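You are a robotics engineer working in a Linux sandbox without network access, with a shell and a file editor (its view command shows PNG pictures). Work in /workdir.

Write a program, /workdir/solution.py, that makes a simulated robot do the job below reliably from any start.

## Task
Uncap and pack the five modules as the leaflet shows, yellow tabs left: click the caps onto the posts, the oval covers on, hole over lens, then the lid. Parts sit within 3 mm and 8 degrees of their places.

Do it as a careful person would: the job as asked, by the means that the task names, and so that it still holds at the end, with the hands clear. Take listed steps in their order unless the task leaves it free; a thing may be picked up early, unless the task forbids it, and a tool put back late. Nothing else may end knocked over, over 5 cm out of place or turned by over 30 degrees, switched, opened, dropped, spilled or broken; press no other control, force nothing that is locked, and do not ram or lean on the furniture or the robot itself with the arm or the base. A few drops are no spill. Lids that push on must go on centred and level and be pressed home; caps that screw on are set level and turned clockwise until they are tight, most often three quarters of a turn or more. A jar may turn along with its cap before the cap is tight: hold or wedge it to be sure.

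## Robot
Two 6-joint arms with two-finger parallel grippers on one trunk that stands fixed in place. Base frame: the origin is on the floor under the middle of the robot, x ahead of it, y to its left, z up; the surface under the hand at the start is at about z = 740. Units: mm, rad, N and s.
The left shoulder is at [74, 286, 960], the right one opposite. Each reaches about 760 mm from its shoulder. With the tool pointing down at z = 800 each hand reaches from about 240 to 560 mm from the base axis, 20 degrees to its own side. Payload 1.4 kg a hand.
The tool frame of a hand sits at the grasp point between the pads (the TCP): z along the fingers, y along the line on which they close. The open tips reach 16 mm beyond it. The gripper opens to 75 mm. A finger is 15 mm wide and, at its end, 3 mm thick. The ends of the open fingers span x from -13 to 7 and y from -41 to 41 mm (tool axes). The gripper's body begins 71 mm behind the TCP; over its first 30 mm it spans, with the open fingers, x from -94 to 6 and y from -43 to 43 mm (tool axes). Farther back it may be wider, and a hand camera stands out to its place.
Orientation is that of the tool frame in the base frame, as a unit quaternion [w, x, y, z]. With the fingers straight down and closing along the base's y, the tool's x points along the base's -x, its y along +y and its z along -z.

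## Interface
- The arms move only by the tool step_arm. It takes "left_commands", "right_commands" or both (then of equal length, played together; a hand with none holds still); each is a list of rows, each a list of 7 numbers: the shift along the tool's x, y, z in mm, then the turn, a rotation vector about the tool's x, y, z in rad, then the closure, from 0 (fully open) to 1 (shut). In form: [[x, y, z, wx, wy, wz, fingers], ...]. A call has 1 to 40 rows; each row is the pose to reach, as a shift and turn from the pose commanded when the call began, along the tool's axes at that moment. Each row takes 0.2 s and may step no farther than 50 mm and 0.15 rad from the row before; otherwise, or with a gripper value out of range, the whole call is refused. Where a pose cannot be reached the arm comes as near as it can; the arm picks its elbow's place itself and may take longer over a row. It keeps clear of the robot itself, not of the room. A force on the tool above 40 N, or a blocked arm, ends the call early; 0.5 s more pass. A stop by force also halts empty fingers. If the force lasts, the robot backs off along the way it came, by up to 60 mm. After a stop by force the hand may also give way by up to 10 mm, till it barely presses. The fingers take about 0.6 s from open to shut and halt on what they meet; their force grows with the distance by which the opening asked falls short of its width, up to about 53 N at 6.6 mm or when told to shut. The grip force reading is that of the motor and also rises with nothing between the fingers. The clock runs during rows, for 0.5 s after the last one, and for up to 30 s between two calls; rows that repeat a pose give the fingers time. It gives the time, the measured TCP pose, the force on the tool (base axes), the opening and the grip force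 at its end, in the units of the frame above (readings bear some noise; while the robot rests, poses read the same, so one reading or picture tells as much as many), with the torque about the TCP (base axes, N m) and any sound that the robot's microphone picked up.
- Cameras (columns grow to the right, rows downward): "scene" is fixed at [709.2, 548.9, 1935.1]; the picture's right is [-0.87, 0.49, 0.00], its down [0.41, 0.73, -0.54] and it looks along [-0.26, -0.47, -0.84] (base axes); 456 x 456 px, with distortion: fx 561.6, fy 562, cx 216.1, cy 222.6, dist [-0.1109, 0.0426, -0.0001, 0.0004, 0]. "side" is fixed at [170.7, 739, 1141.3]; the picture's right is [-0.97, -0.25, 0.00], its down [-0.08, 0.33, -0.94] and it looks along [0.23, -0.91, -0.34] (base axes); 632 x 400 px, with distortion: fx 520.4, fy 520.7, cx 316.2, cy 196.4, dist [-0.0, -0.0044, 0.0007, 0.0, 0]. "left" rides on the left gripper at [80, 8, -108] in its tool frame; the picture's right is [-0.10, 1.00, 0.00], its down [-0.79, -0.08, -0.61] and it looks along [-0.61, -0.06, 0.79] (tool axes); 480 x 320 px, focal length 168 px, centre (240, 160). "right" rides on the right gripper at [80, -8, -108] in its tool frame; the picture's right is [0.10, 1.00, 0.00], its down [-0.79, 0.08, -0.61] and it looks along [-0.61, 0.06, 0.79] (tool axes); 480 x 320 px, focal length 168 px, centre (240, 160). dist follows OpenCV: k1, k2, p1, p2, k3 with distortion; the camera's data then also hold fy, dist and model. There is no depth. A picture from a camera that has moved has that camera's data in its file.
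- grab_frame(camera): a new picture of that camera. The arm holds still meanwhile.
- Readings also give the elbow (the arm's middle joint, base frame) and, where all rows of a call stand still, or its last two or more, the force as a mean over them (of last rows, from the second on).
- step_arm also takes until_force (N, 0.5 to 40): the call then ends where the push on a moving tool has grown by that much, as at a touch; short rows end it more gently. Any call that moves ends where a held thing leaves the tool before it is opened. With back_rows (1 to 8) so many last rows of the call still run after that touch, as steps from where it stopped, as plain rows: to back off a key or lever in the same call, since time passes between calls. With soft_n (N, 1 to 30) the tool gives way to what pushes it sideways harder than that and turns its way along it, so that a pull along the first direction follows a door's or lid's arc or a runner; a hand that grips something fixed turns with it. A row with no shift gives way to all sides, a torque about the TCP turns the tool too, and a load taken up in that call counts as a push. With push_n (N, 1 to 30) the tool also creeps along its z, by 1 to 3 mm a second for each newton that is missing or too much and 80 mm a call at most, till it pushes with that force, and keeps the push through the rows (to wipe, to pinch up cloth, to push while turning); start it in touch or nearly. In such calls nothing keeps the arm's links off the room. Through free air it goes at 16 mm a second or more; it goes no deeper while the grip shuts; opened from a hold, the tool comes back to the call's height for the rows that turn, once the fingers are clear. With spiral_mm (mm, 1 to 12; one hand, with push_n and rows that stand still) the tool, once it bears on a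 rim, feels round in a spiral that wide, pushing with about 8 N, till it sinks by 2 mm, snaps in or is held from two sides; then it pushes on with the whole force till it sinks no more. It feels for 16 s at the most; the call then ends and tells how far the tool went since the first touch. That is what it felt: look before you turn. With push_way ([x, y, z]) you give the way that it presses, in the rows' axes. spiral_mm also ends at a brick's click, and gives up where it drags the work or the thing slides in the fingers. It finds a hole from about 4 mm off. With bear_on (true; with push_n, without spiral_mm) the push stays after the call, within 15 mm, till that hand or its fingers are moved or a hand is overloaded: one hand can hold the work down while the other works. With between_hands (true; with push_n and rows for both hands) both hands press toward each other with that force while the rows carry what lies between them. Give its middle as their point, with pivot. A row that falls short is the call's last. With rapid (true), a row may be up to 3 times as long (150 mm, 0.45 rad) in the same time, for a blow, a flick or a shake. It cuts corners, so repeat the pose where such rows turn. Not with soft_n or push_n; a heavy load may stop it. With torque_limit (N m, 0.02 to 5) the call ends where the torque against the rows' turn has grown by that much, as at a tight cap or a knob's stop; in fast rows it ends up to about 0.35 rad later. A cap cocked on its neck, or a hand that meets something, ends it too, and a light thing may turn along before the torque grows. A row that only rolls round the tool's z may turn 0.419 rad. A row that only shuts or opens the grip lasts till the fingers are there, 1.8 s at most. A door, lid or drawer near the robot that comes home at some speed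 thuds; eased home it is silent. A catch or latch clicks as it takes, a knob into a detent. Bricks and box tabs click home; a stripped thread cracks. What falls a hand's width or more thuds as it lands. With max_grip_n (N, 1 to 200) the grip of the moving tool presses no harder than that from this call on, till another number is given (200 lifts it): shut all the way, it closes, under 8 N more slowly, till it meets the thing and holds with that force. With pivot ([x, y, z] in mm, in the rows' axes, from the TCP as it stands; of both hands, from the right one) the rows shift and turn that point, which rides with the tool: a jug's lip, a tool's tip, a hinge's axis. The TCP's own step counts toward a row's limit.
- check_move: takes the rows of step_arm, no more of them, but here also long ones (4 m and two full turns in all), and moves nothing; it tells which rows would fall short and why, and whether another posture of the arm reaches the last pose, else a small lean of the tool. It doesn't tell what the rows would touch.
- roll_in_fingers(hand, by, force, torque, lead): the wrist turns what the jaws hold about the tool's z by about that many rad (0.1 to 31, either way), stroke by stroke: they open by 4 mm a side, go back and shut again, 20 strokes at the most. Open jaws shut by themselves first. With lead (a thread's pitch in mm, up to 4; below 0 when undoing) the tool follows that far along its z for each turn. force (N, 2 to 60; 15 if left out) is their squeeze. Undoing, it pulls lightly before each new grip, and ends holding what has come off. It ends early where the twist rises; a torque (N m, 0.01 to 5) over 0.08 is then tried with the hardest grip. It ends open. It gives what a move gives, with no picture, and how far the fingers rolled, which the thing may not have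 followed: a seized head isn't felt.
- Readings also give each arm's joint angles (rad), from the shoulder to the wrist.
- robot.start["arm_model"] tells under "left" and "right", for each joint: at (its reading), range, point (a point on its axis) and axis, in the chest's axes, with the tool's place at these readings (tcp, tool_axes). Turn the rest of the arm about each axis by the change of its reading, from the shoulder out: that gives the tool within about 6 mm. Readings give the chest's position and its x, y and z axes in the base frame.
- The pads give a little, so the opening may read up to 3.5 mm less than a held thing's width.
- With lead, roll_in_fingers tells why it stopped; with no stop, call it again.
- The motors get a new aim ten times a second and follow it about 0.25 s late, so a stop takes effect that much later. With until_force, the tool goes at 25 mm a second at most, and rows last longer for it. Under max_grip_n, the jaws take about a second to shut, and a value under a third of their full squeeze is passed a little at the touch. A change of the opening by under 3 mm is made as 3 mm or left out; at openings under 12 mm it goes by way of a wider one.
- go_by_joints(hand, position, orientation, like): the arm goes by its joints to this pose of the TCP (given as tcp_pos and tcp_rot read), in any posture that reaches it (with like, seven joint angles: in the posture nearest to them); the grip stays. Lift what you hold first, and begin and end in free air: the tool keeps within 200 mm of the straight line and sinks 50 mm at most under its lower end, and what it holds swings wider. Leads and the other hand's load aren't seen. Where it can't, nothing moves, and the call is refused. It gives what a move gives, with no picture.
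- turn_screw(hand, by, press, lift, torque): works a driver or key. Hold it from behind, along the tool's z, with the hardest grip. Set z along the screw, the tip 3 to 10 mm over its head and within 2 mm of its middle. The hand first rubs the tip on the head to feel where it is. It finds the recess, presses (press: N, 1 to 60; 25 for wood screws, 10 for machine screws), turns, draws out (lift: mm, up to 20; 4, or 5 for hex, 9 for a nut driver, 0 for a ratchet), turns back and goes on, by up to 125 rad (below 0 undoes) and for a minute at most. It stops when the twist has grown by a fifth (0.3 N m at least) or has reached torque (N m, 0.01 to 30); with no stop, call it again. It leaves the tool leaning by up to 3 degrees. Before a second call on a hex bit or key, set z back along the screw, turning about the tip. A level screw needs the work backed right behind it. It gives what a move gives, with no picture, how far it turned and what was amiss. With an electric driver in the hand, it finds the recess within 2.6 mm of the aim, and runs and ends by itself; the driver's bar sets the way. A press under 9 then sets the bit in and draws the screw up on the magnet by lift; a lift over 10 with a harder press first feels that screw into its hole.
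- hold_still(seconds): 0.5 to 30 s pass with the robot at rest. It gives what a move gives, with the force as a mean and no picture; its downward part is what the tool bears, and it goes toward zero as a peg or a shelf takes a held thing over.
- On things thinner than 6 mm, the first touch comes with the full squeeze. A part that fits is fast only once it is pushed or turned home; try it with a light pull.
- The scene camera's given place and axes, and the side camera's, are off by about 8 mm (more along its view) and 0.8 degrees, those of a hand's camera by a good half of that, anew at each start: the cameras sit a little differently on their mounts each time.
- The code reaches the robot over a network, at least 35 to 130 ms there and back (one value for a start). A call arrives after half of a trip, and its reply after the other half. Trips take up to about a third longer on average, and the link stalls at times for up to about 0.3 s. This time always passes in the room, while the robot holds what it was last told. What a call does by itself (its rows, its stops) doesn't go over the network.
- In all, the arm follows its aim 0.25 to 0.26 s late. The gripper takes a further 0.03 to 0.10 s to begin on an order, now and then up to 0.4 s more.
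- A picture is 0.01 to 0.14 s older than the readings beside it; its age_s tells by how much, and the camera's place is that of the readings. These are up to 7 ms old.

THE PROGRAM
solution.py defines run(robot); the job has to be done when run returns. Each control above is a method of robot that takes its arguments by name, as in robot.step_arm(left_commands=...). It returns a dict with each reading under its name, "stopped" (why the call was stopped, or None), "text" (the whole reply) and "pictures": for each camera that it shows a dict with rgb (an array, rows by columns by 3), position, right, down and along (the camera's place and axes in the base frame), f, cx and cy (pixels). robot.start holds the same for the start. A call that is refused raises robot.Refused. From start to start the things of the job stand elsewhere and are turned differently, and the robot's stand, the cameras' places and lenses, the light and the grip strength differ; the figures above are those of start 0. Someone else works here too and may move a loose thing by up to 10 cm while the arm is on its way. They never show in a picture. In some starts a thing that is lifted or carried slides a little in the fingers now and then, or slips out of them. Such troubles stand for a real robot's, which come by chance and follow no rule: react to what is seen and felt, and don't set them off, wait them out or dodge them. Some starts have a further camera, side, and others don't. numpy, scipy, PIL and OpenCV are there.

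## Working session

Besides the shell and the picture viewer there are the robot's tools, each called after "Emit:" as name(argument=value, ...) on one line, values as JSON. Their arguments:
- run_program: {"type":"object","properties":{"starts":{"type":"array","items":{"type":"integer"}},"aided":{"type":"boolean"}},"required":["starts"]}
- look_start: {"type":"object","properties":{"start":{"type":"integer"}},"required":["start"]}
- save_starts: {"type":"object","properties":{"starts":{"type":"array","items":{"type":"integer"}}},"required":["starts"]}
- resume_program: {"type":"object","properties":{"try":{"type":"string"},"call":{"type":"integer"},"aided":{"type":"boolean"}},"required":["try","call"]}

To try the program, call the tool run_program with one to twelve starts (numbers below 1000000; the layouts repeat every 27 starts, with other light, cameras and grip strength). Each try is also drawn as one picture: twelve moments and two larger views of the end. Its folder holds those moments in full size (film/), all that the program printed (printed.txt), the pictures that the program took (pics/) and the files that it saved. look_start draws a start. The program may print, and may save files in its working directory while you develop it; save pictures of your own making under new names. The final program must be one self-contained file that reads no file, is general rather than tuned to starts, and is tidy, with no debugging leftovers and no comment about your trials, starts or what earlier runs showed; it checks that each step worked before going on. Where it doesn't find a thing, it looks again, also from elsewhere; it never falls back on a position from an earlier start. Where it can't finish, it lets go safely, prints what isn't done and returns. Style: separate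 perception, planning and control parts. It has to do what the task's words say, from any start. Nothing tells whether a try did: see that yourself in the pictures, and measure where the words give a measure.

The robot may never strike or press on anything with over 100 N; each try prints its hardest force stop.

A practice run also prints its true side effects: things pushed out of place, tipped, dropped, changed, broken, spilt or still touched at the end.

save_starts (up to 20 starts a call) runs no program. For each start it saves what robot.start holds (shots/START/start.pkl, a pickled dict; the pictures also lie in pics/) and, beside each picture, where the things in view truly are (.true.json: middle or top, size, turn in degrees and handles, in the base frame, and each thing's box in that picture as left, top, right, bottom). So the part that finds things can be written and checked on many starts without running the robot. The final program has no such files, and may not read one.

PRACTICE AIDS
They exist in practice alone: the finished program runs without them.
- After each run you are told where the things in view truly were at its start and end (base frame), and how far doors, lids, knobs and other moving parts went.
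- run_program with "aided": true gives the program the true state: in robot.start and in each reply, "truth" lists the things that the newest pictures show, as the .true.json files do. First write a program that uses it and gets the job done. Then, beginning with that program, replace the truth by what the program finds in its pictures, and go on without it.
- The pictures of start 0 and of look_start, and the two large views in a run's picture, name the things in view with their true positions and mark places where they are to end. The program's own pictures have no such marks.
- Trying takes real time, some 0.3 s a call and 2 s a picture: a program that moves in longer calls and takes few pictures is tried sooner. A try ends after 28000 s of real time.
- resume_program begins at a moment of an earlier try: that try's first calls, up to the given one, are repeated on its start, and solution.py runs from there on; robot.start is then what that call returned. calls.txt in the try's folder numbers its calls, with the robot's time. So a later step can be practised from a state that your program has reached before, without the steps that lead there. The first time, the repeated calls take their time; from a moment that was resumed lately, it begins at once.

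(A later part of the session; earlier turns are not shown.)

```bash
cd /workdir && cat src/g_skills.py
```

```text
# ======================================================================================
# Control: looking, taking, handing over and pressing home
# ======================================================================================

class Seating:
    """How a kind of thing goes into its seat."""

    def __init__(self, entry, leeway, squareness, push):
        self.entry = entry                  # how far it goes in
        self.leeway = np.array(leeway)      # how well it has to be aimed, along its x and y
        self.squareness = squareness        # the weights of errors in tilt and in turn, in mm per rad
        self.push = push                    # the force that takes it home


SEATINGS = {BLISTER: Seating(5.0, (0.45, 0.45), (50, 110), 4.0), CAP: Seating(5.0, (0.7, 0.7), (20, 0), 30.0),
            MODULE: Seating(11.0, (0.7, 0.7), (25, 25), 4.0), COVER: Seating(8.2, (0.3, 0.6), (35, 35), 30.0),
            LID: Seating(6.5, (0.35, 0.35), (20, 160), 26.0)}
FEELING = 1.6 * np.array([(0, 0), (0, 0), (1, -1), (-1, -1), (0, 1), (1, 1), (-1, 1), (0, -2), (2, 0), (-2, 0)])


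class Hands:
    """What the two arms can do with the things of the scene."""

    CALIBRATION_VIEWS = [(0, 15, 290, 18), (35, 25, 240, 15), (-35, 25, 240, 15), (0, 35, 210, 12), (0, 5, 230, 30),
                         (50, 5, 220, 22), (-50, 10, 220, 22), (0, 20, 200, 16)]    # turn, lean, distance, off centre

    def __init__(self, robot):
        self.link, self.calibration = Link(robot), Calibration()
        self.left, self.right = self.arms = [Arm(self.link, side, self.calibration) for side in ("left", "right")]
        self.scene = Scene()
        self.planner = Planner(self.scene, self.arms)
        self.met = {}       # the postures in which the hands last met

    # ---- getting about

    def travel(self, arm, goal, rest=3):
        reply = arm.follow(self.planner.route(arm, goal), rest)
        self.carry_along()
        if reply["stopped"] or np.linalg.norm((arm.tool - goal)[:3, 3]) > 15:
            raise Trouble(f"the {arm.side} hand did not get through: {reply['stopped']}")

    def move(self, arm, goal, speed=60.0, rest=3):
        reply = arm.move(goal, speed, rest)
        self.carry_along()
        if reply["stopped"]:
            raise Trouble(f"the {arm.side} hand was stopped: {reply['stopped']}")
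        return reply

    def view(self, arm, target, distance, turn=0.0, lean=0.0, off=16 * DEG):
        """Take the hand to where its camera sees the target; false if that cannot be done."""
        tool = self.planner.view(arm, target, distance, turn, lean, off)
        with contextlib.suppress(Trouble):
            if tool is not None:
                self.travel(arm, tool)
                return True
        return False

    def stand_by(self, arm):
        station = arm.station(-0.5, 300, 900)
        if np.linalg.norm((arm.tool - station)[:3, 3]) > 30:
            self.travel(arm, station, 0)

    def carry_along(self):
        for arm in self.arms:
            if arm.load:
                arm.load.pose = arm.tool @ arm.load_pose

    # ---- looking

    def look(self, arm, at_other=False):
        """A shot from the hand's camera; the plate, if it is in view, corrects the arm's pose."""
        self.carry_along()
        shot, other = arm.look(), self.planner.other(arm).hulls()
        shape, hulls = self.scene.landmark()
        clear = shot.masked(hulls + other)
        if np.linalg.norm(shot.eye - apply(self.scene.plate, [-40, 0, 0])) < 300 and clear.share_seen(shape, self.scene.plate) > 0.4:
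            fit = fit_shape(clear, shape, self.scene.plate, [4, 4, 4, 0.02, 0.02, 0.02], reaches=(6, 4, 2.5, 1.5))
            before = arm.tool  # DEV
            if fit.share > 0.6 and fit.matched > 50:
                arm.learn_from_plate(shot, fit)
                self.carry_along()
            dbg('    plate', fit.matched, '%.2f' % fit.share, (arm.tool - before)[:3, 3])  # DEV
        return shot if at_other else shot.masked(other)

    def calibrate(self, arm):
        """Learn the arm's errors from views of the plate; gives the shots that showed it."""
        shots = []
        for turn, lean, distance, off in self.CALIBRATION_VIEWS:
            if self.view(arm, apply(self.scene.plate, [-35, 0, 8]), distance, turn * DEG, lean * DEG, off * DEG):
                shot = arm.look().masked(self.planner.other(arm).hulls())
                fit = search_plate(shot, BARE_PLATE, self.scene.plate)
                if fit.share > 0.6 and arm.learn_from_plate(shot, fit) < Calibration.OUTLIER:
                    self.scene.plate = self.calibration.plate()
                    shots.append(shot)
                dbg('  cal', arm.side, fit.matched, '%.2f' % fit.share, len(shots))  # DEV
        return shots

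    def sight(self, arm, thing, reach):
        """Look at a loose thing and bring its pose up to date."""
        shot = self.look(arm).masked(self.scene.clutter(thing), 1)
        if not thing.refine(shot, reach):
            raise Lost(thing, "is not where it was")
        thing.find_front(shot)
        show(self, 'sight', thing)  # DEV

    def recognise(self, arm, thing):
        """Take a first close look at a thing, which may lie otherwise, or be something else, than it seemed."""
        shot = self.look(arm).masked(self.scene.clutter(thing), 1)
        thing.doubt(LOOSE)
        if len(thing.kinds) > 1 or thing.kind in (COVER, OVERTURNED_COVER):
            found = self.scene.identify([shot], thing.pose, thing.kinds, 12)
            if found is None:
                raise Lost(thing, "is not where it was")
            agree = np.sign(found.pose[:3, 0] @ thing.pose[:3, 0])
            front = found.front + agree * thing.front * (found.kind is thing.kind)
            thing.kind, thing.pose, thing.front = found.kind, found.pose, front
        if not thing.refine(shot, 12, span(24 * DEG, 8 * DEG) if thing.kind.period else [0]):
            raise Lost(thing, "is not where it was")
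        thing.find_front(shot)
        show(self, 'recognise', thing)  # DEV

    def inspect(self, arm, thing):
        """Look at a thing in its seat from aslant; true if it shows there as it should."""
        self.stand_by(self.planner.other(arm))
        target, expected = thing.place + 10 * UP, thing.pose
        for turn, lean in ((0, 28), (25, 18), (-25, 18)):
            if self.view(arm, target, 230 if thing.kind.long else 150, self.planner.square_on(arm, target) + turn * DEG, lean * DEG):
                thing.pose, shot = expected, self.look(arm)
                seen = thing.shows_seated(shot.masked(self.scene.clutter(thing), 0) if thing.kind is BLISTER else shot)
                show(self, 'inspect %s %.1f' % (seen, thing.footing), thing)  # DEV
                if seen:
                    return True
        return False

    def feel_load(self, arm):
        thing = arm.load
        if thing and arm.width < 2 * min(thing.kind.waist[:2]) - 5:
            arm.load = None
            raise Lost(thing, "slipped out of the fingers")

    def check_load(self, arm, fresh=False):
        """See that the load is still in the fingers, and how it sits there; gives the shot."""
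        self.feel_load(arm)
        thing, kind, turns = arm.load, arm.load.kind, [0.0]
        if fresh and kind is MODULE and arm.width < 2 * kind.waist[0] + 1:
            arm.load_pose = inverse(kind.squared(inverse(arm.load_pose)))
            arm.load_pose[1, 3] = 0.0
        elif fresh and kind.oval and abs(kind.askew(inverse(arm.load_pose))) < 60 * DEG:
            turns = np.linspace(0, kind.askew(inverse(arm.load_pose)), 9)
        shot = self.look(arm)
        spread = [0.8, 0.2, 0.8, 0.01, 0.03, 0.03] if fresh else [0.15, 0.15, 0.15, 0.005, 0.02, 0.015]
        spin, sinking = np.kron(np.eye(2), arm.load_pose[:3, :3]), np.r_[thing.pose[2, :3], 0, 0, 0]
        before = thing.pose
        for reach, wider in ((1.0 if len(turns) > 1 else 0.0, 1), (7.0, 4)):
            thing.doubt((spin.T @ np.diag(np.square(spread)) @ spin + 0.7 * np.outer(sinking, sinking)) * wider ** 2)
            if thing.refine(shot, reach, turns, enough=0.5 if kind is LID else 0.6):
                arm.load_pose = inverse(arm.tool) @ thing.pose
                dbg('    in hand', wider, inverse(arm.tool)[:3, :3] @ (thing.pose - before)[:3, 3], pose_step(inverse(before) @ thing.pose)[3:] / DEG, 'askew %.1f' % (kind.askew(inverse(arm.load_pose)) / DEG))  # DEV
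                show(self, 'held', thing)  # DEV
                return shot
        raise Trouble(f"the {kind.name} has shifted in the fingers")

    # ---- taking and letting go

    def close_on(self, arm, thing, squeeze):
        width, opening = thing.kind.width(inverse(thing.pose) @ arm.tool), arm.width
        arm.set_width(0, max_grip_n=squeeze)
        dbg('    closed', arm.width, 'expected %.1f' % width)  # DEV
        if not 2 * min(thing.kind.waist[:2]) - 5 < arm.width < width + 3:
            arm.set_width(opening)
            raise Trouble(f"the fingers did not close on the {thing.kind.name}")
        arm.load, arm.load_pose = thing, inverse(arm.tool) @ thing.pose
        if thing.kind.long:
            arm.load_pose = inverse(thing.kind.squared(inverse(arm.load_pose)))
        arm.load_pose[1, 3] = 0.0

    def let_go(self, arm, gap=4.0):
        self.carry_along()
        arm.set_width(arm.width + 1 + 2 * gap)
        arm.load = None

    def approach(self, thing, plan_for):
        """Bring a hand close over the thing, as the plan has it, which is made anew if the thing lies otherwise."""
        for _ in range(4):
            plan, kind, before = plan_for(thing), thing.kind, thing.pose
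            if plan.arm is None:
                raise Trouble(f"no hand can get at the {kind.name}")
            arm, grip = plan.arm, plan.grasp.grips
            dbg('  plan', kind.name, arm.side, 'cost %.1f' % plan.cost, 'final', plan.final, 'lean %.0f' % (180 - tilt_of(grip) / DEG), 'askew %.0f' % (kind.askew(grip) / DEG), 'open %.1f' % plan.grasp.openings, None if plan.goal is None else plan.goal[:3, 3])  # DEV
            self.stand_by(self.planner.other(arm))
            arm.closure = 1 - plan.grasp.openings / Arm.OPEN
            self.travel(arm, self.planner.side_view(arm, thing.level @ grip))
            self.recognise(arm, thing)
            if thing.kind is not kind:
                raise Trouble(f"what seemed a {kind.name} is a {thing.kind.name}")
            if self.unmoved(before, thing.pose):
                clear = max(kind.height - apply(grip, TIP_CORNER)[2], 0)
                for height in (clear + 18, clear + 5):
                    self.move(arm, raised(thing.level @ grip, height))
                    self.sight(arm, thing, 3)
                if self.unmoved(before, thing.pose, 1.6):
                    return plan
        raise Trouble(f"the {thing.kind.name} does not show clearly")

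    @staticmethod
    def unmoved(before, after, leeway=1.0):
        change = pose_step(inverse(before) @ after)
        return np.linalg.norm(change[:2]) < 5 * leeway and abs(change[5]) < 10 * DEG * leeway

    def take(self, thing, plan_for):
        """Pick a thing up; gives the arm that has it."""
        plan = self.approach(thing, plan_for)
        arm, goal = plan.arm, thing.level @ plan.grasp.grips
        self.move(arm, goal, 30)
        arm.settle(goal, min(0.3 * plan.grasp.gaps + 0.2, 1.0))
        dbg('    settled', (arm.tool - goal)[:3, 3])  # DEV
        self.close_on(arm, thing, thing.kind.squeeze)
        self.move(arm, raised(arm.tool, 22), 50)
        self.check_load(arm, fresh=True)
        return arm

    # ---- setting down

    def push(self, arm, force, point, shares=(0.3, 0.55, 0.8, 1.0)):
        """Push harder and harder; true if something clicked."""
        base, lead, last, clicks = arm.aim_q, arm.force_lead(force, point), 0.0, self.link.clicks
        for share in shares:
            reply = arm.send(arm.spaced([base + s * lead for s in ((last + share) / 2, share, share, share)]))
            last = share
            dbg('    push %.0f' % (share * np.linalg.norm(force)), arm.force, arm.tool[:3, 3], arm.width)  # DEV
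            if self.link.clicks > clicks or reply["stopped"]:
                break
        return self.link.clicks > clicks

    def relax(self, arm):
        arm.send(arm.spaced([arm.q] * 2))
        self.carry_along()

    def holding(self, arm, goal, height=0.0):
        """The tool's pose with the load this high over its goal."""
        return raised(goal @ inverse(arm.load_pose), height)

    def set_down(self, arm, goal):
        thing = arm.load
        self.stand_by(self.planner.other(arm))
        self.travel(arm, self.holding(arm, goal, 14))
        self.feel_load(arm)
        self.look(arm)
        self.move(arm, self.holding(arm, goal, -3), 20)
        self.relax(arm)
        self.let_go(arm)
        thing.pose = flat_pose(*thing.place[:2], goal[2, 3], yaw_of(thing.pose))
        self.move(arm, raised(arm.tool, 40))
        self.recognise(arm, thing)

    def find_foot(self, arm, spot):
        """Stand the load on a known floor for a moment: one camera cannot tell how deep in the fingers it sits."""
        thing = arm.load
        self.travel(arm, self.holding(arm, spot, 12))
        self.check_load(arm)
        self.move(arm, self.holding(arm, spot, -6), 15)
        ray = thing.place - self.look(arm).eye
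        error = ray * (spot[2, 3] - thing.place[2]) / ray[2]
        dbg('    foot', error, 'tips %.1f' % (hand_points(arm.tool, arm.width)[:, 2].min() - spot[2, 3]), arm.force)  # DEV
        if np.linalg.norm(error) < 6:
            arm.load_pose = inverse(arm.tool) @ shifted(thing.pose, error)
        self.move(arm, raised(arm.tool, 26), 40, 0)

    def take_aim(self, arm, goal, aside, below):
        """Hold the load square, where a dip will take it into the mouth of its seat; gives that mouth.

        A module below it is loose in its pocket, so its place is taken from every new picture.
        """
        kind, seating, mouth = arm.load.kind, SEATINGS[arm.load.kind], goal
        tilt, gap = hook(kind, inverse(arm.load_pose)), 6.0 if kind is COVER else 4.5
        for attempt in range(7):
            shot = self.check_load(arm)
            if below:
                below.shows_seated(shot)
                goal = shifted(goal, (below.place - goal[:3, 3]) * [1, 1, 0])
            mouth, point = raised(goal, seating.entry) @ pose([*(aside * seating.leeway), 0]), arm.load_pose[:3, 3]
            start = self.holding(arm, shifted(mouth, -gap * arm.downward(point)) @ tilt)
            if np.linalg.norm((start - arm.tool)[:3, 3]) > 4.5:
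                self.move(arm, raised(start, 1), 30)
                continue
            square = arm.settle(start, 1.0, 4, (0.12, 0.12, 0.12, *np.repeat(seating.squareness, (2, 1))))
            if arm.aim_dip(point, mouth, gap, seating.leeway) and (square or attempt > 3):
                break
        return mouth

    def work_in(self, arm, goal, below=None):
        """Dip the load gently into its seat, and a little beside that if it does not go in."""
        thing, clicks = arm.load, self.link.clicks
        self.travel(arm, self.holding(arm, goal @ hook(thing.kind, inverse(arm.load_pose)), SEATINGS[thing.kind].entry + 18))
        for aside in FEELING:
            n = _logged.n  # DEV
            mouth = self.take_aim(arm, goal, aside, below)
            checkpoint(self, arm=arm.side, goal=goal) if not aside.any() else 0  # DEV
            arm.dip(arm.load_pose[:3, 3], mouth[2, 3] - (5.5 if thing.kind is COVER else 4.0))
            if self.link.clicks > clicks:
                return
            self.check_load(arm)
            dbg('    DIP', thing.kind.name, aside, 'calls', _logged.n - n, (pose_step(inverse(mouth) @ thing.pose) / [1, 1, 1, DEG, DEG, DEG]).round(1), '%.1f' % (thing.footing - mouth[2, 3]), pair(thing.place) if below else '')  # DEV
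            if thing.footing < mouth[2, 3] - 1.6:
                return
            self.move(arm, raised(arm.tool, 6), 20)
        raise Trouble(f"the {thing.kind.name} finds no way into its seat")

    def push_in(self, arm, goal):
        """Take the load the rest of the way; true if it is seen to be down."""
        thing, force, clicks = arm.load, SEATINGS[arm.load.kind].push, self.link.clicks
        self.move(arm, self.holding(arm, goal, -1), 12)
        if self.link.clicks == clicks:
            self.push(arm, -force * UP, thing.place, (0.3, 0.5, 0.7, 0.85, 1.0) if force > 5 else (1.0,))
        self.relax(arm)
        with contextlib.suppress(Trouble):
            self.check_load(arm)
            dbg('    DOWN', thing.kind.name, (pose_step(inverse(goal) @ thing.pose) / [1, 1, 1, DEG, DEG, DEG]).round(1), '%.1f' % (thing.footing - goal[2, 3]), self.link.clicks - clicks)  # DEV
            return thing.footing < goal[2, 3] + 3.0
        return False

    def centre(self, arm, goal):
        """Slide a covered module to the middle of its pocket."""
        with contextlib.suppress(Trouble):
            for _ in range(3):
                if np.linalg.norm((arm.load.place - goal[:3, 3])[:2]) < 1.3 and abs(yaw_of(inverse(goal) @ arm.load.pose)) < 3 * DEG:
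                    return
                arm.settle(self.holding(arm, goal, 1.0), 0.9, 5)
                self.check_load(arm)
                dbg('    centred', (pose_step(inverse(goal) @ arm.load.pose) / [1, 1, 1, DEG, DEG, DEG]).round(1))  # DEV

    def gauge_lid(self, arm):
        """See exactly how the clear lid sits in the fingers: it shows best before a red tray."""
        lid, tool = arm.load, self.planner.over_tray(arm)
        if tool is not None:
            self.travel(arm, tool)
            self.feel_load(arm)
            shot = self.look(arm)
            lid.doubt([3, 0.3, 2, 0.01, 0.02, 0.015])
            before = lid.pose  # DEV
            if lid.refine(shot, 4, shape=LID_OVER_TRAY, enough=0.4):
                arm.load_pose = inverse(arm.tool) @ lid.pose
            dbg('    gauged', pose_step(inverse(before) @ lid.pose) / [1, 1, 1, DEG, DEG, DEG], np.sqrt(np.diag(lid.covariance)))  # DEV

    def hover(self, arm, goal, height):
        """Hold the lid exactly over its seat, where there is but a millimetre of play."""
        self.travel(arm, self.holding(arm, goal, height + 20))
        self.look(arm)
        self.move(arm, self.holding(arm, goal, height + 1), 20)
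        for _ in range(5):
            self.look(arm)
            if arm.settle(self.holding(arm, goal, height), 0.45, 8, (1, 1, 0.3, 20, 20, 70)):
                break
        self.feel_load(arm)
        self.carry_along()
        dbg('    hovers', pose_step(inverse(goal) @ arm.load.pose) / [1, 1, 1, DEG, DEG, DEG])  # DEV
        checkpoint(self, arm=arm.side, goal=goal)  # DEV

    def press_home(self, thing, force, along=0.0):
        """Press on the top of a thing with the shut finger tips; true if it clicked."""
        before, thing.pose = thing.pose, thing.pose @ pose([along, 0, 0])
        plan, top, thing.pose = self.planner.press(thing), thing.level, before
        if plan.arm is None:
            raise Trouble(f"no hand can press the {thing.kind.name} home")
        arm, clicks = plan.arm, self.link.clicks
        self.stand_by(self.planner.other(arm))
        arm.closure = 1.0
        self.travel(arm, raised(top @ plan.grasp.grips, 14))
        self.look(arm)
        self.move(arm, top @ plan.grasp.grips, 20)
        self.push(arm, -force * UP, apply(top, thing.kind.height * UP))
        self.relax(arm)
        self.move(arm, raised(arm.tool, 25), 60, 0)
        return self.link.clicks > clicks

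    # ---- from hand to hand

    def join(self, holder, kind, shape, squeeze):
        """Let the other hand take hold of the holder's load from the far side, where it shows this shape."""
        thing, taker = holder.load, self.planner.other(holder)
        place, grasp = self.planner.meeting(holder, Grasps.facing(kind, inverse(holder.load_pose)))
        side = -np.sign(grasp.grips[2, 2])
        dbg('  meeting', place[:3, 3], place[:3, 2])  # DEV
        self.travel(holder, place @ inverse(holder.load_pose))
        self.check_load(holder)
        seen = Thing(kind, thing.pose)
        seen.doubt([4, 4, 3, 0.01, 0.01, 0.2])

        def waiting(behind):
            return seen.pose @ pose(behind * side * UP) @ grasp.grips

        def see(reach, turns=(0.0,)):
            before = seen.pose
            if not seen.refine(self.look(taker, True), reach, turns, shape):
                raise Trouble(f"the {taker.side} hand does not see the {thing.kind.name} in the other")
            grasp.grips = flat_pose(0, 0, 0, -yaw_of(inverse(before) @ seen.pose)) @ grasp.grips
            dbg('    taker sees', pose_step(inverse(thing.pose) @ seen.pose) / [1, 1, 1, DEG, DEG, DEG], np.sqrt(np.diag(seen.covariance))[:3])  # DEV

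        taker.closure = 1 - grasp.openings / Arm.OPEN
        self.travel(taker, waiting(45))
        with self.backing_off(taker):
            see(12, np.arange(0, np.pi, 10 * DEG) if shape is CONTACTS else [0.0])
            face = 0.0 if side < 0 else kind.height
            overlap = (side * (face - apply(grasp.grips, [TIP_CORNER, TIP_CORNER * [-1, 1, 1]])[:, 2])).max()
            self.move(taker, waiting(overlap + 10))
            see(3)

            in_holder = inverse(holder.tool) @ seen.pose
            taker.set_width(12)
            self.move(taker, waiting(overlap - 7), 20)
            gap = side * (inverse(holder.tool @ in_holder) @ taker.tool - grasp.grips)[2, 3] - overlap
            dbg('    touch: gap %.1f' % gap, 'holder moved', (holder.tool @ in_holder - seen.pose)[:3, 3], taker.force, holder.force)  # DEV
            in_holder = in_holder @ pose(side * gap * UP)
            seen.pose = holder.tool @ in_holder
            self.move(taker, waiting(overlap + 8), 40, 0)
            taker.set_width(grasp.openings)

            seen.pose = holder.tool @ in_holder
            seen.doubt([2, 2, 0.3, 0.005, 0.005, 0.03])
            see(3)
            self.move(taker, waiting(0), 25)
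            taker.settle(waiting(0), 1.0)
            self.feel_load(holder)
            self.close_on(taker, seen, squeeze)
        return seen

    @contextlib.contextmanager
    def backing_off(self, arm):
        """If anything goes wrong near the other hand, this one draws back the way it came."""
        try:
            yield
        except Trouble:
            self.draw_back(arm, -arm.tool[:3, 2])
            raise

    def draw_back(self, arm, way, distance=45.0):
        self.move(arm, shifted(arm.tool, distance * way), 50, 0)

    def pull_apart(self, holder, taker):
        """Draw the holder's part off the taker's, along the axis of the latter."""
        axis, before = taker.load.pose[:3, 2], holder.tool - taker.tool
        popped = self.push(holder, 28 * axis, holder.load.place, (0.2, 0.4, 0.6, 0.8, 1.0))
        if not popped and ((holder.tool - taker.tool - before)[:3, 3] @ axis < 12 or taker.width < 18):
            self.relax(holder)
            self.let_go(taker, 8)
            self.draw_back(taker, -axis)
            raise Trouble("the cap does not come off")
        self.draw_back(holder, axis)

    def hand_back(self, giver):
        """Pass a module that is held from below to the other hand, in the postures in which they met."""
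        module, taker = giver.load, self.planner.other(giver)
        give, take = (arm.tool_at(*self.met[arm.side]) for arm in (giver, taker))
        place = give @ giver.load_pose
        axis = place[:3, 2]
        take = place @ self.planner.square_grip(taker, MODULE, place, inverse(place) @ take)
        taker.closure = 1 - 36 / Arm.OPEN
        self.stand_by(taker)
        self.travel(giver, shifted(give, -20 * axis), 0)
        self.move(giver, give)
        giver.settle(give)
        self.feel_load(giver)
        self.travel(taker, shifted(take, 60 * axis))
        with self.backing_off(taker):
            self.move(taker, shifted(take, 20 * axis), 50)
            before = module.pose
            module.find_front(self.look(taker, True))
            giver.load_pose = giver.load_pose @ inverse(before) @ module.pose
            self.move(taker, take, 25)
            taker.settle(take)
            self.carry_along()
            self.close_on(taker, module, MODULE.squeeze)
        self.let_go(giver, 8)
        self.draw_back(giver, -axis)
        self.stand_by(giver)
        self.check_load(taker, fresh=True)
        return taker
```

```bash
cd /workdir && cat src/h_job.py src/z_dev.py
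```

```text
# ======================================================================================
# The job
# ======================================================================================

class Job(Hands):
    """The steps of the leaflet, one after the other, each tried again if it goes wrong."""

    STEPS = {BLISTER: "the blister in its nest", CAP: "caps on the posts", MODULE: "modules in the pockets",
             COVER: "covers on the modules", LID: "the lid on the blister"}
    SOURCES = {CAP: (CAP, CAPPED), COVER: (COVER, OVERTURNED_COVER)}
    SURVEY = {"left": [(300, 180), (300, 400), (470, 400), (470, 180)],
              "right": [(250, -50), (230, -250), (230, -420), (400, -450), (400, -250), (580, -400), (580, -150)]}
    PATIENCE = 10       # the mishaps that are put up with in one step of the leaflet

    def __init__(self, robot):
        super().__init__(robot)
        self.uncapped, self.surveys, self.survey_due = 0, 0, True

    # ---- getting to know the bench

    def prepare(self):
        """Find the plate, and learn the errors of cameras and arms."""
        pictures, shots = dict(self.link.reading["pictures"]), []
        for attempt in range(4):
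            for arm in self.arms:
                mount, share = find_mount(pictures[arm.side], arm.read_pose)
                arm.mount = mount if share > 0.6 or arm.mount is None else arm.mount
                dbg('  mount %.2f' % share)  # DEV
            self.scene.plate = guess_plate([Shot(picture) for picture in pictures.values()])
            if self.scene.plate is not None:
                self.calibration.start_over(self.scene.plate)
                shots = []
                for arm in (self.right, self.left):
                    self.stand_by(self.planner.other(arm))
                    shots.append(self.calibrate(arm))
                if min(map(len, shots)) >= 3:
                    self.calibration.fix_plate()
                    self.scene.find_leaflet(sum(shots, [])[::3])
                    return
            for arm in self.arms:
                self.travel(arm, arm.station(0.25 * attempt - 0.2, 270, 930))
            pictures = {camera: self.link.picture(camera) for camera in pictures}
        self.scene.plate = None
        raise Trouble("the plate with the posts is not to be found")

    def survey(self):
        """Look over the whole bench, each time from other places, for what is missing."""
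        scene, shots = self.scene, []
        aside = 50 * bool(self.surveys) * np.array([np.cos(2.4 * self.surveys), np.sin(2.4 * self.surveys)])
        for arm in self.arms:
            self.stand_by(self.planner.other(arm))
            arm.closure = 0.0
            for target in self.SURVEY[arm.side]:
                if self.view(arm, np.array([*(target + aside), TABLE_Z]), 270 - 30 * (self.surveys % 2)):
                    shots.append(self.look(arm))
        self.surveys, self.survey_due = self.surveys + 1, False
        if len(scene.trays) < len(TRAY_SIZES):
            scene.find_trays(shots)
        scene.confirm(shots)
        for kind in (BLISTER, LID):
            if not scene.count(kind):
                scene.find_long(shots, kind)
        if scene.count(MODULE) < self.uncapped:
            scene.find_in_pockets(shots)
        scene.find_small(shots, {CAPPED: 5 - self.uncapped - scene.count(CAPPED), CAP: self.uncapped - scene.count(CAP),
                                 MODULE: self.uncapped - scene.count(MODULE), COVER: 5 - scene.count(COVER, OVERTURNED_COVER)})
        for thing in scene.things: show(self, 'survey', thing) if thing.seat is None else 0  # DEV

    # ---- seats

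    def free_seats(self, kind):
        seats = [seat for seat in range(1 if kind.long else 5) if not self.scene.seated(kind, seat)]
        return [seat for seat in seats if kind is not COVER or self.scene.seated(MODULE, seat)]

    def best_seat(self, thing):
        """The free seat that is easiest to fill with this thing."""
        takings, seats = self.planner.takings(thing), self.free_seats(thing.kind)
        costs = [min(self.planner.direct(thing, self.scene.seat_pose(thing.kind, seat), takings).cost, 9) for seat in seats]
        return seats[int(np.argmin(costs))]

    def bring(self, thing):
        """Take the thing and carry it to a seat, or to a free spot from where that is easier."""
        seat = self.best_seat(thing)
        if thing.kind is COVER:
            self.check_seat(self.right, self.scene.seated(MODULE, seat))
        self.deliver(self.take(thing, lambda thing: self.planner.carry(thing, self.scene.seat_pose(thing.kind, seat))), seat)

    def deliver(self, arm, seat):
        thing = arm.load
        plan = self.planner.carry(thing, self.scene.seat_pose(thing.kind, seat))
        dbg('  deliver', thing.kind.name, seat, 'cost %.1f' % plan.cost, plan.final)  # DEV
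        if plan.final and thing.kind is LID:
            self.close_pack(arm, plan.goal)
        elif plan.final:
            self.seat(arm, seat, plan.goal)
        else:
            self.set_down(arm, self.planner.parking(arm) if plan.goal is None else plan.goal)

    def seat(self, arm, seat, goal):
        """Put the load into its seat, press it home and see that it is there."""
        thing, kind, clicks = arm.load, arm.load.kind, self.link.clicks
        spot = self.planner.touch_spot(arm, goal) if kind is COVER else None
        if spot is not None:
            self.find_foot(arm, spot)
        self.work_in(arm, goal, self.scene.seated(MODULE, seat) if kind is COVER else None)
        down = self.link.clicks > clicks or self.push_in(arm, goal)
        thing.home = self.link.clicks > clicks
        if not (down or thing.home):
            self.move(arm, raised(arm.tool, 25))
            raise Trouble(f"the {kind.name} does not go all the way in")
        if kind is COVER and thing.home:
            self.centre(arm, goal)
        self.let_go(arm)
        thing.pose, thing.seat = self.scene.seat_pose(kind, seat), seat
        self.move(arm, raised(arm.tool, 25), 60, 0)
        checkpoint(self, arm=arm.side)  # DEV
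        if kind in (CAP, COVER) and not thing.home:
            thing.home = self.press_home(thing, SEATINGS[kind].push)
        if not thing.home:
            self.check_seat(arm, thing)

    def close_pack(self, arm, goal):
        """Let the lid slip over the blister by its own weight, and press it home with the finger tips."""
        lid, seating = arm.load, SEATINGS[LID]
        self.gauge_lid(arm)
        self.hover(arm, goal, seating.entry + 2.0)
        self.let_go(arm)
        lid.pose, lid.seat = goal, 0
        self.look(arm)
        self.move(arm, raised(arm.tool, 30), 60, 0)
        self.inspect(arm, lid); lid.pose = goal  # DEV
        checkpoint(self)  # DEV
        lid.home = self.press_home(lid, seating.push)
        self.inspect(arm, lid); lid.pose = goal  # DEV

    def check_seat(self, arm, thing):
        if self.inspect(arm, thing):
            return
        if thing.kind is BLISTER:
            thing.seat = None
            raise Trouble("the blister does not lie flat in its nest")
        raise Lost(thing, "is not in its seat")

    # ---- the steps

    def uncap(self, capped):
        """Pull the cap off between the hands, click it onto a post, and put the bare module by."""
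        scene = self.scene
        holder = self.take(capped, self.planner.lift)
        taker = self.planner.other(holder)
        module = self.join(holder, MODULE, CONTACTS, 40)
        self.met = {arm.side: (arm.q, arm.slack) for arm in self.arms}
        self.pull_apart(holder, taker)
        cap = Thing(CAP, capped.pose)
        holder.load, holder.load_pose = cap, holder.load_pose @ pose(CAP_ON_MODULE * UP)
        scene.forget(capped)
        scene.things += [cap, module]
        self.uncapped += 1
        self.stand_by(taker)
        self.check_load(holder, fresh=True)
        self.deliver(holder, self.best_seat(cap))
        self.put_by(self.hand_back(taker))

    def put_by(self, arm):
        """Set a bare module down where it is handy for the pocket that will be its own."""
        seat = self.free_seats(MODULE)[len(self.scene.loose(MODULE)) - 1]
        plan = self.planner.relay(arm.load, self.scene.seat_pose(MODULE, seat), self.planner.takings(arm.load))
        self.set_down(arm, self.planner.parking(arm) if plan.goal is None else plan.goal)

    def turn_over(self, overturned):
        """Pass a cover that lies upside down to the other hand, which sets it down the right way up."""
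        giver = self.take(overturned, self.planner.lift)
        overturned.kind, giver.load_pose = COVER, giver.load_pose @ COVER_FLIP
        try:
            cover = self.join(giver, COVER, COVER_RING, 30)
        finally:
            overturned.kind, giver.load_pose = OVERTURNED_COVER, giver.load_pose @ COVER_FLIP
        self.scene.forget(overturned)
        self.scene.things.append(cover)
        self.let_go(giver, 8)
        self.draw_back(giver, -cover.pose[:3, 2])
        self.stand_by(giver)
        taker = self.planner.other(giver)
        self.set_down(taker, self.planner.parking(taker))

    def advance(self, kind):
        """Do one piece of work toward filling the seats of this kind."""
        things = self.scene.loose(*self.SOURCES.get(kind, (kind,)))
        if self.survey_due:
            return self.survey()
        if not things:
            self.survey_due = True
            raise Trouble(f"no {kind.name} is in sight")
        thing = min(things, key=lambda thing: (thing.failures, thing.kind is not kind, self.planner.lift(thing).cost))
        inside = [other for other in self.scene.loose(*SMALL_KINDS) if kind is BLISTER and other.lies_in(thing)]
        try:
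            if inside:
                arm = self.take(inside[0], self.planner.lift)
                self.set_down(arm, self.planner.parking(arm))
            else:
                {CAPPED: self.uncap, OVERTURNED_COVER: self.turn_over}.get(thing.kind, self.bring)(thing)
        except Trouble:
            thing.failures += 1
            raise

    def recover(self, trouble):
        """Get both hands free again, with what they hold set down."""
        for _ in range(5):
            dbg('TROUBLE', trouble); checkpoint(self)  # DEV
            if isinstance(trouble, Lost):
                self.scene.forget(trouble.thing)
                self.survey_due = True
            try:
                for arm in self.arms:
                    self.feel_load(arm)
                for arm in sorted(self.arms, key=lambda arm: arm.from_below):
                    if arm.from_below:
                        self.put_by(self.hand_back(arm))
                    elif arm.load:
                        self.set_down(arm, self.planner.parking(arm))
                return
            except Trouble as another:
                trouble = another
        raise trouble

    def undone(self):
        counts = {kind: sum(thing.kind is kind and thing.seat is not None for thing in self.scene.things) for kind in self.STEPS}
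        return [text if kind.long else f"{5 - counts[kind]} {text}" for kind, text in self.STEPS.items()
                if counts[kind] < (1 if kind.long else 5)]

    def next_step(self, mishaps):
        """The first step of the leaflet that is still open and can be worked on, or None."""
        steps = [BLISTER] if self.free_seats(BLISTER) else [kind for kind in self.STEPS if self.free_seats(kind)]
        return next((kind for kind in steps if mishaps[kind] <= self.PATIENCE and (kind is not LID or len(steps) == 1)), None)

    def work(self):
        mishaps = collections.Counter()
        for _ in range(120):
            kind = self.next_step(mishaps)
            if kind is None:
                return
            try:
                self.advance(kind)
                checkpoint(self)  # DEV
            except Trouble as trouble:
                mishaps[kind] += 1
                self.recover(trouble)


import pickle, time
np.set_printoptions(precision=2, suppress=True, linewidth=170)
LOG = []
_out = open('dev.txt', 'w')
def dbg(*a): print(*a, file=_out, flush=True)
_call = Link.call
def _logged(self, name, **k):
    r = _call(self, name, **k); _logged.n += 1
    LOG.append(dict(n=_logged.n, name=name, args=k, reply=r, arms={a.side: dict(tool=a.tool, mount=a.mount, q=a.q.copy(), aim=a.aim_q.copy(), width=a.width) for a in self.arms}, plate=self.arms[0].calibration.plate() if self.arms else None))
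    extra = [l for l in r['text'].split('\n') if not l.startswith(('left_', 'right_', 'chest', 'time_s', 'taken', 'left joints', 'right joints', 'truth'))]
    if extra or r['stopped']: dbg('   #', _logged.n, name, r['stopped'], extra)
    return r
_logged.n = 0
Link.call = _logged
def save_log(): pickle.dump(LOG, open('log.pkl', 'wb'))
_TRUE = {'blister': 'blister strip', 'cap': 'round transport', 'capped module': 'sample', 'module': 'sample', 'cover': 'oval', 'overturned cover': 'oval', 'lid': 'blister lid'}
def show(hands, label, thing, arm=None):
    T = [t for t in LOG[-1]['reply'].get('truth', []) if t['name'].startswith(_TRUE.get(thing.kind.name, '?'))]
    if arm: hands.carry_along()
    text = ''
    if T:
        mid = apply(thing.pose, [0, 0, {'blister': 6, 'lid': 9.75, 'cap': 5.4, 'cover': 5.15, 'overturned cover': 5.15}.get(thing.kind.name, 10)])
        t = min(T, key=lambda t: np.linalg.norm(mid - t['centre']))
        text = 'err %s yaw %.1f' % ((mid - t['centre']).round(1), wrap(yaw_of(thing.pose) - t.get('yaw', 0) * DEG, thing.kind.period or 1e-9) / DEG)
    dbg('   ', _logged.n, label, thing.kind.name, thing.place.round(1), 'yaw %.0f' % (yaw_of(thing.pose) / DEG), text, 'front %.2f' % thing.front if thing.kind in FRONT_EVIDENCE else '')
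def _kind(name): return next(v for v in globals().values() if isinstance(v, Kind) and v.name == name)
Kind.__reduce__ = lambda self: (_kind, (self.name,))
def checkpoint(job, **v):
    link = job.link; robot, link.robot = link.robot, None
    pickle.dump((job, v), open('ck%d.pkl' % _logged.n, 'wb')); link.robot = robot; dbg('checkpoint', _logged.n, 'cpu %.0f' % time.process_time())
def restore(robot, run, n):
    import glob
    job, v = pickle.load(open(glob.glob(f'/workdir/runs/{run}*/ck{n}.pkl')[0], 'rb'))
    job.link.robot = robot; _logged.n = n
    return job
import sys as _sys, types as _types
_m = _types.ModuleType('sol'); _sys.modules['sol'] = _m
for _k, _v in list(globals().items()):
    if isinstance(_v, type) and _v.__module__ == __name__: _v.__module__ = 'sol'; setattr(_m, _k, _v)
_kind.__module__ = 'sol'; _m._kind = _kind
FITS = []
_fit = fit_shape
def fit_shape(shot, shape, start, spread, expected=None, *a, **k):
    f = _fit(shot, shape, start, spread, expected, *a, **k)
    if _sys._getframe(1).f_code.co_name not in ('identify', 'find_mount'):
        FITS.append(dict(n=_logged.n, camera=shot.camera, hidden=np.packbits(shot.hidden), shape=shape, start=start, spread=spread, expected=expected, pose=f.pose, share=f.share, matched=f.matched, by=_sys._getframe(1).f_code.co_name))
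    return f
def save_log():
    pickle.dump(LOG, open('log.pkl', 'wb')); pickle.dump(FITS, open('fits.pkl', 'wb'))
def load_ck(robot, run, n):
    job, v = pickle.load(open(f'/workdir/runs/{run}/ck{n}.pkl', 'rb'))
    job.link.robot = robot; _logged.n = n
    return job, v
def pair(near):
    T = LOG[-1]['reply'].get('truth', [])
    c, m = (min((t for t in T if t['name'].startswith(name)), key=lambda t: np.linalg.norm(t['centre'] - near), default=None) for name in ('oval', 'sample'))
    return '?' if not c or not m else 'true %s yaw %d %d tilt %s %s mod %s' % (np.subtract(c['centre'], m['centre']).astype(int), c['yaw'], m['yaw'], c['tilt'], m['tilt'], np.array(m['centre'], int))
```

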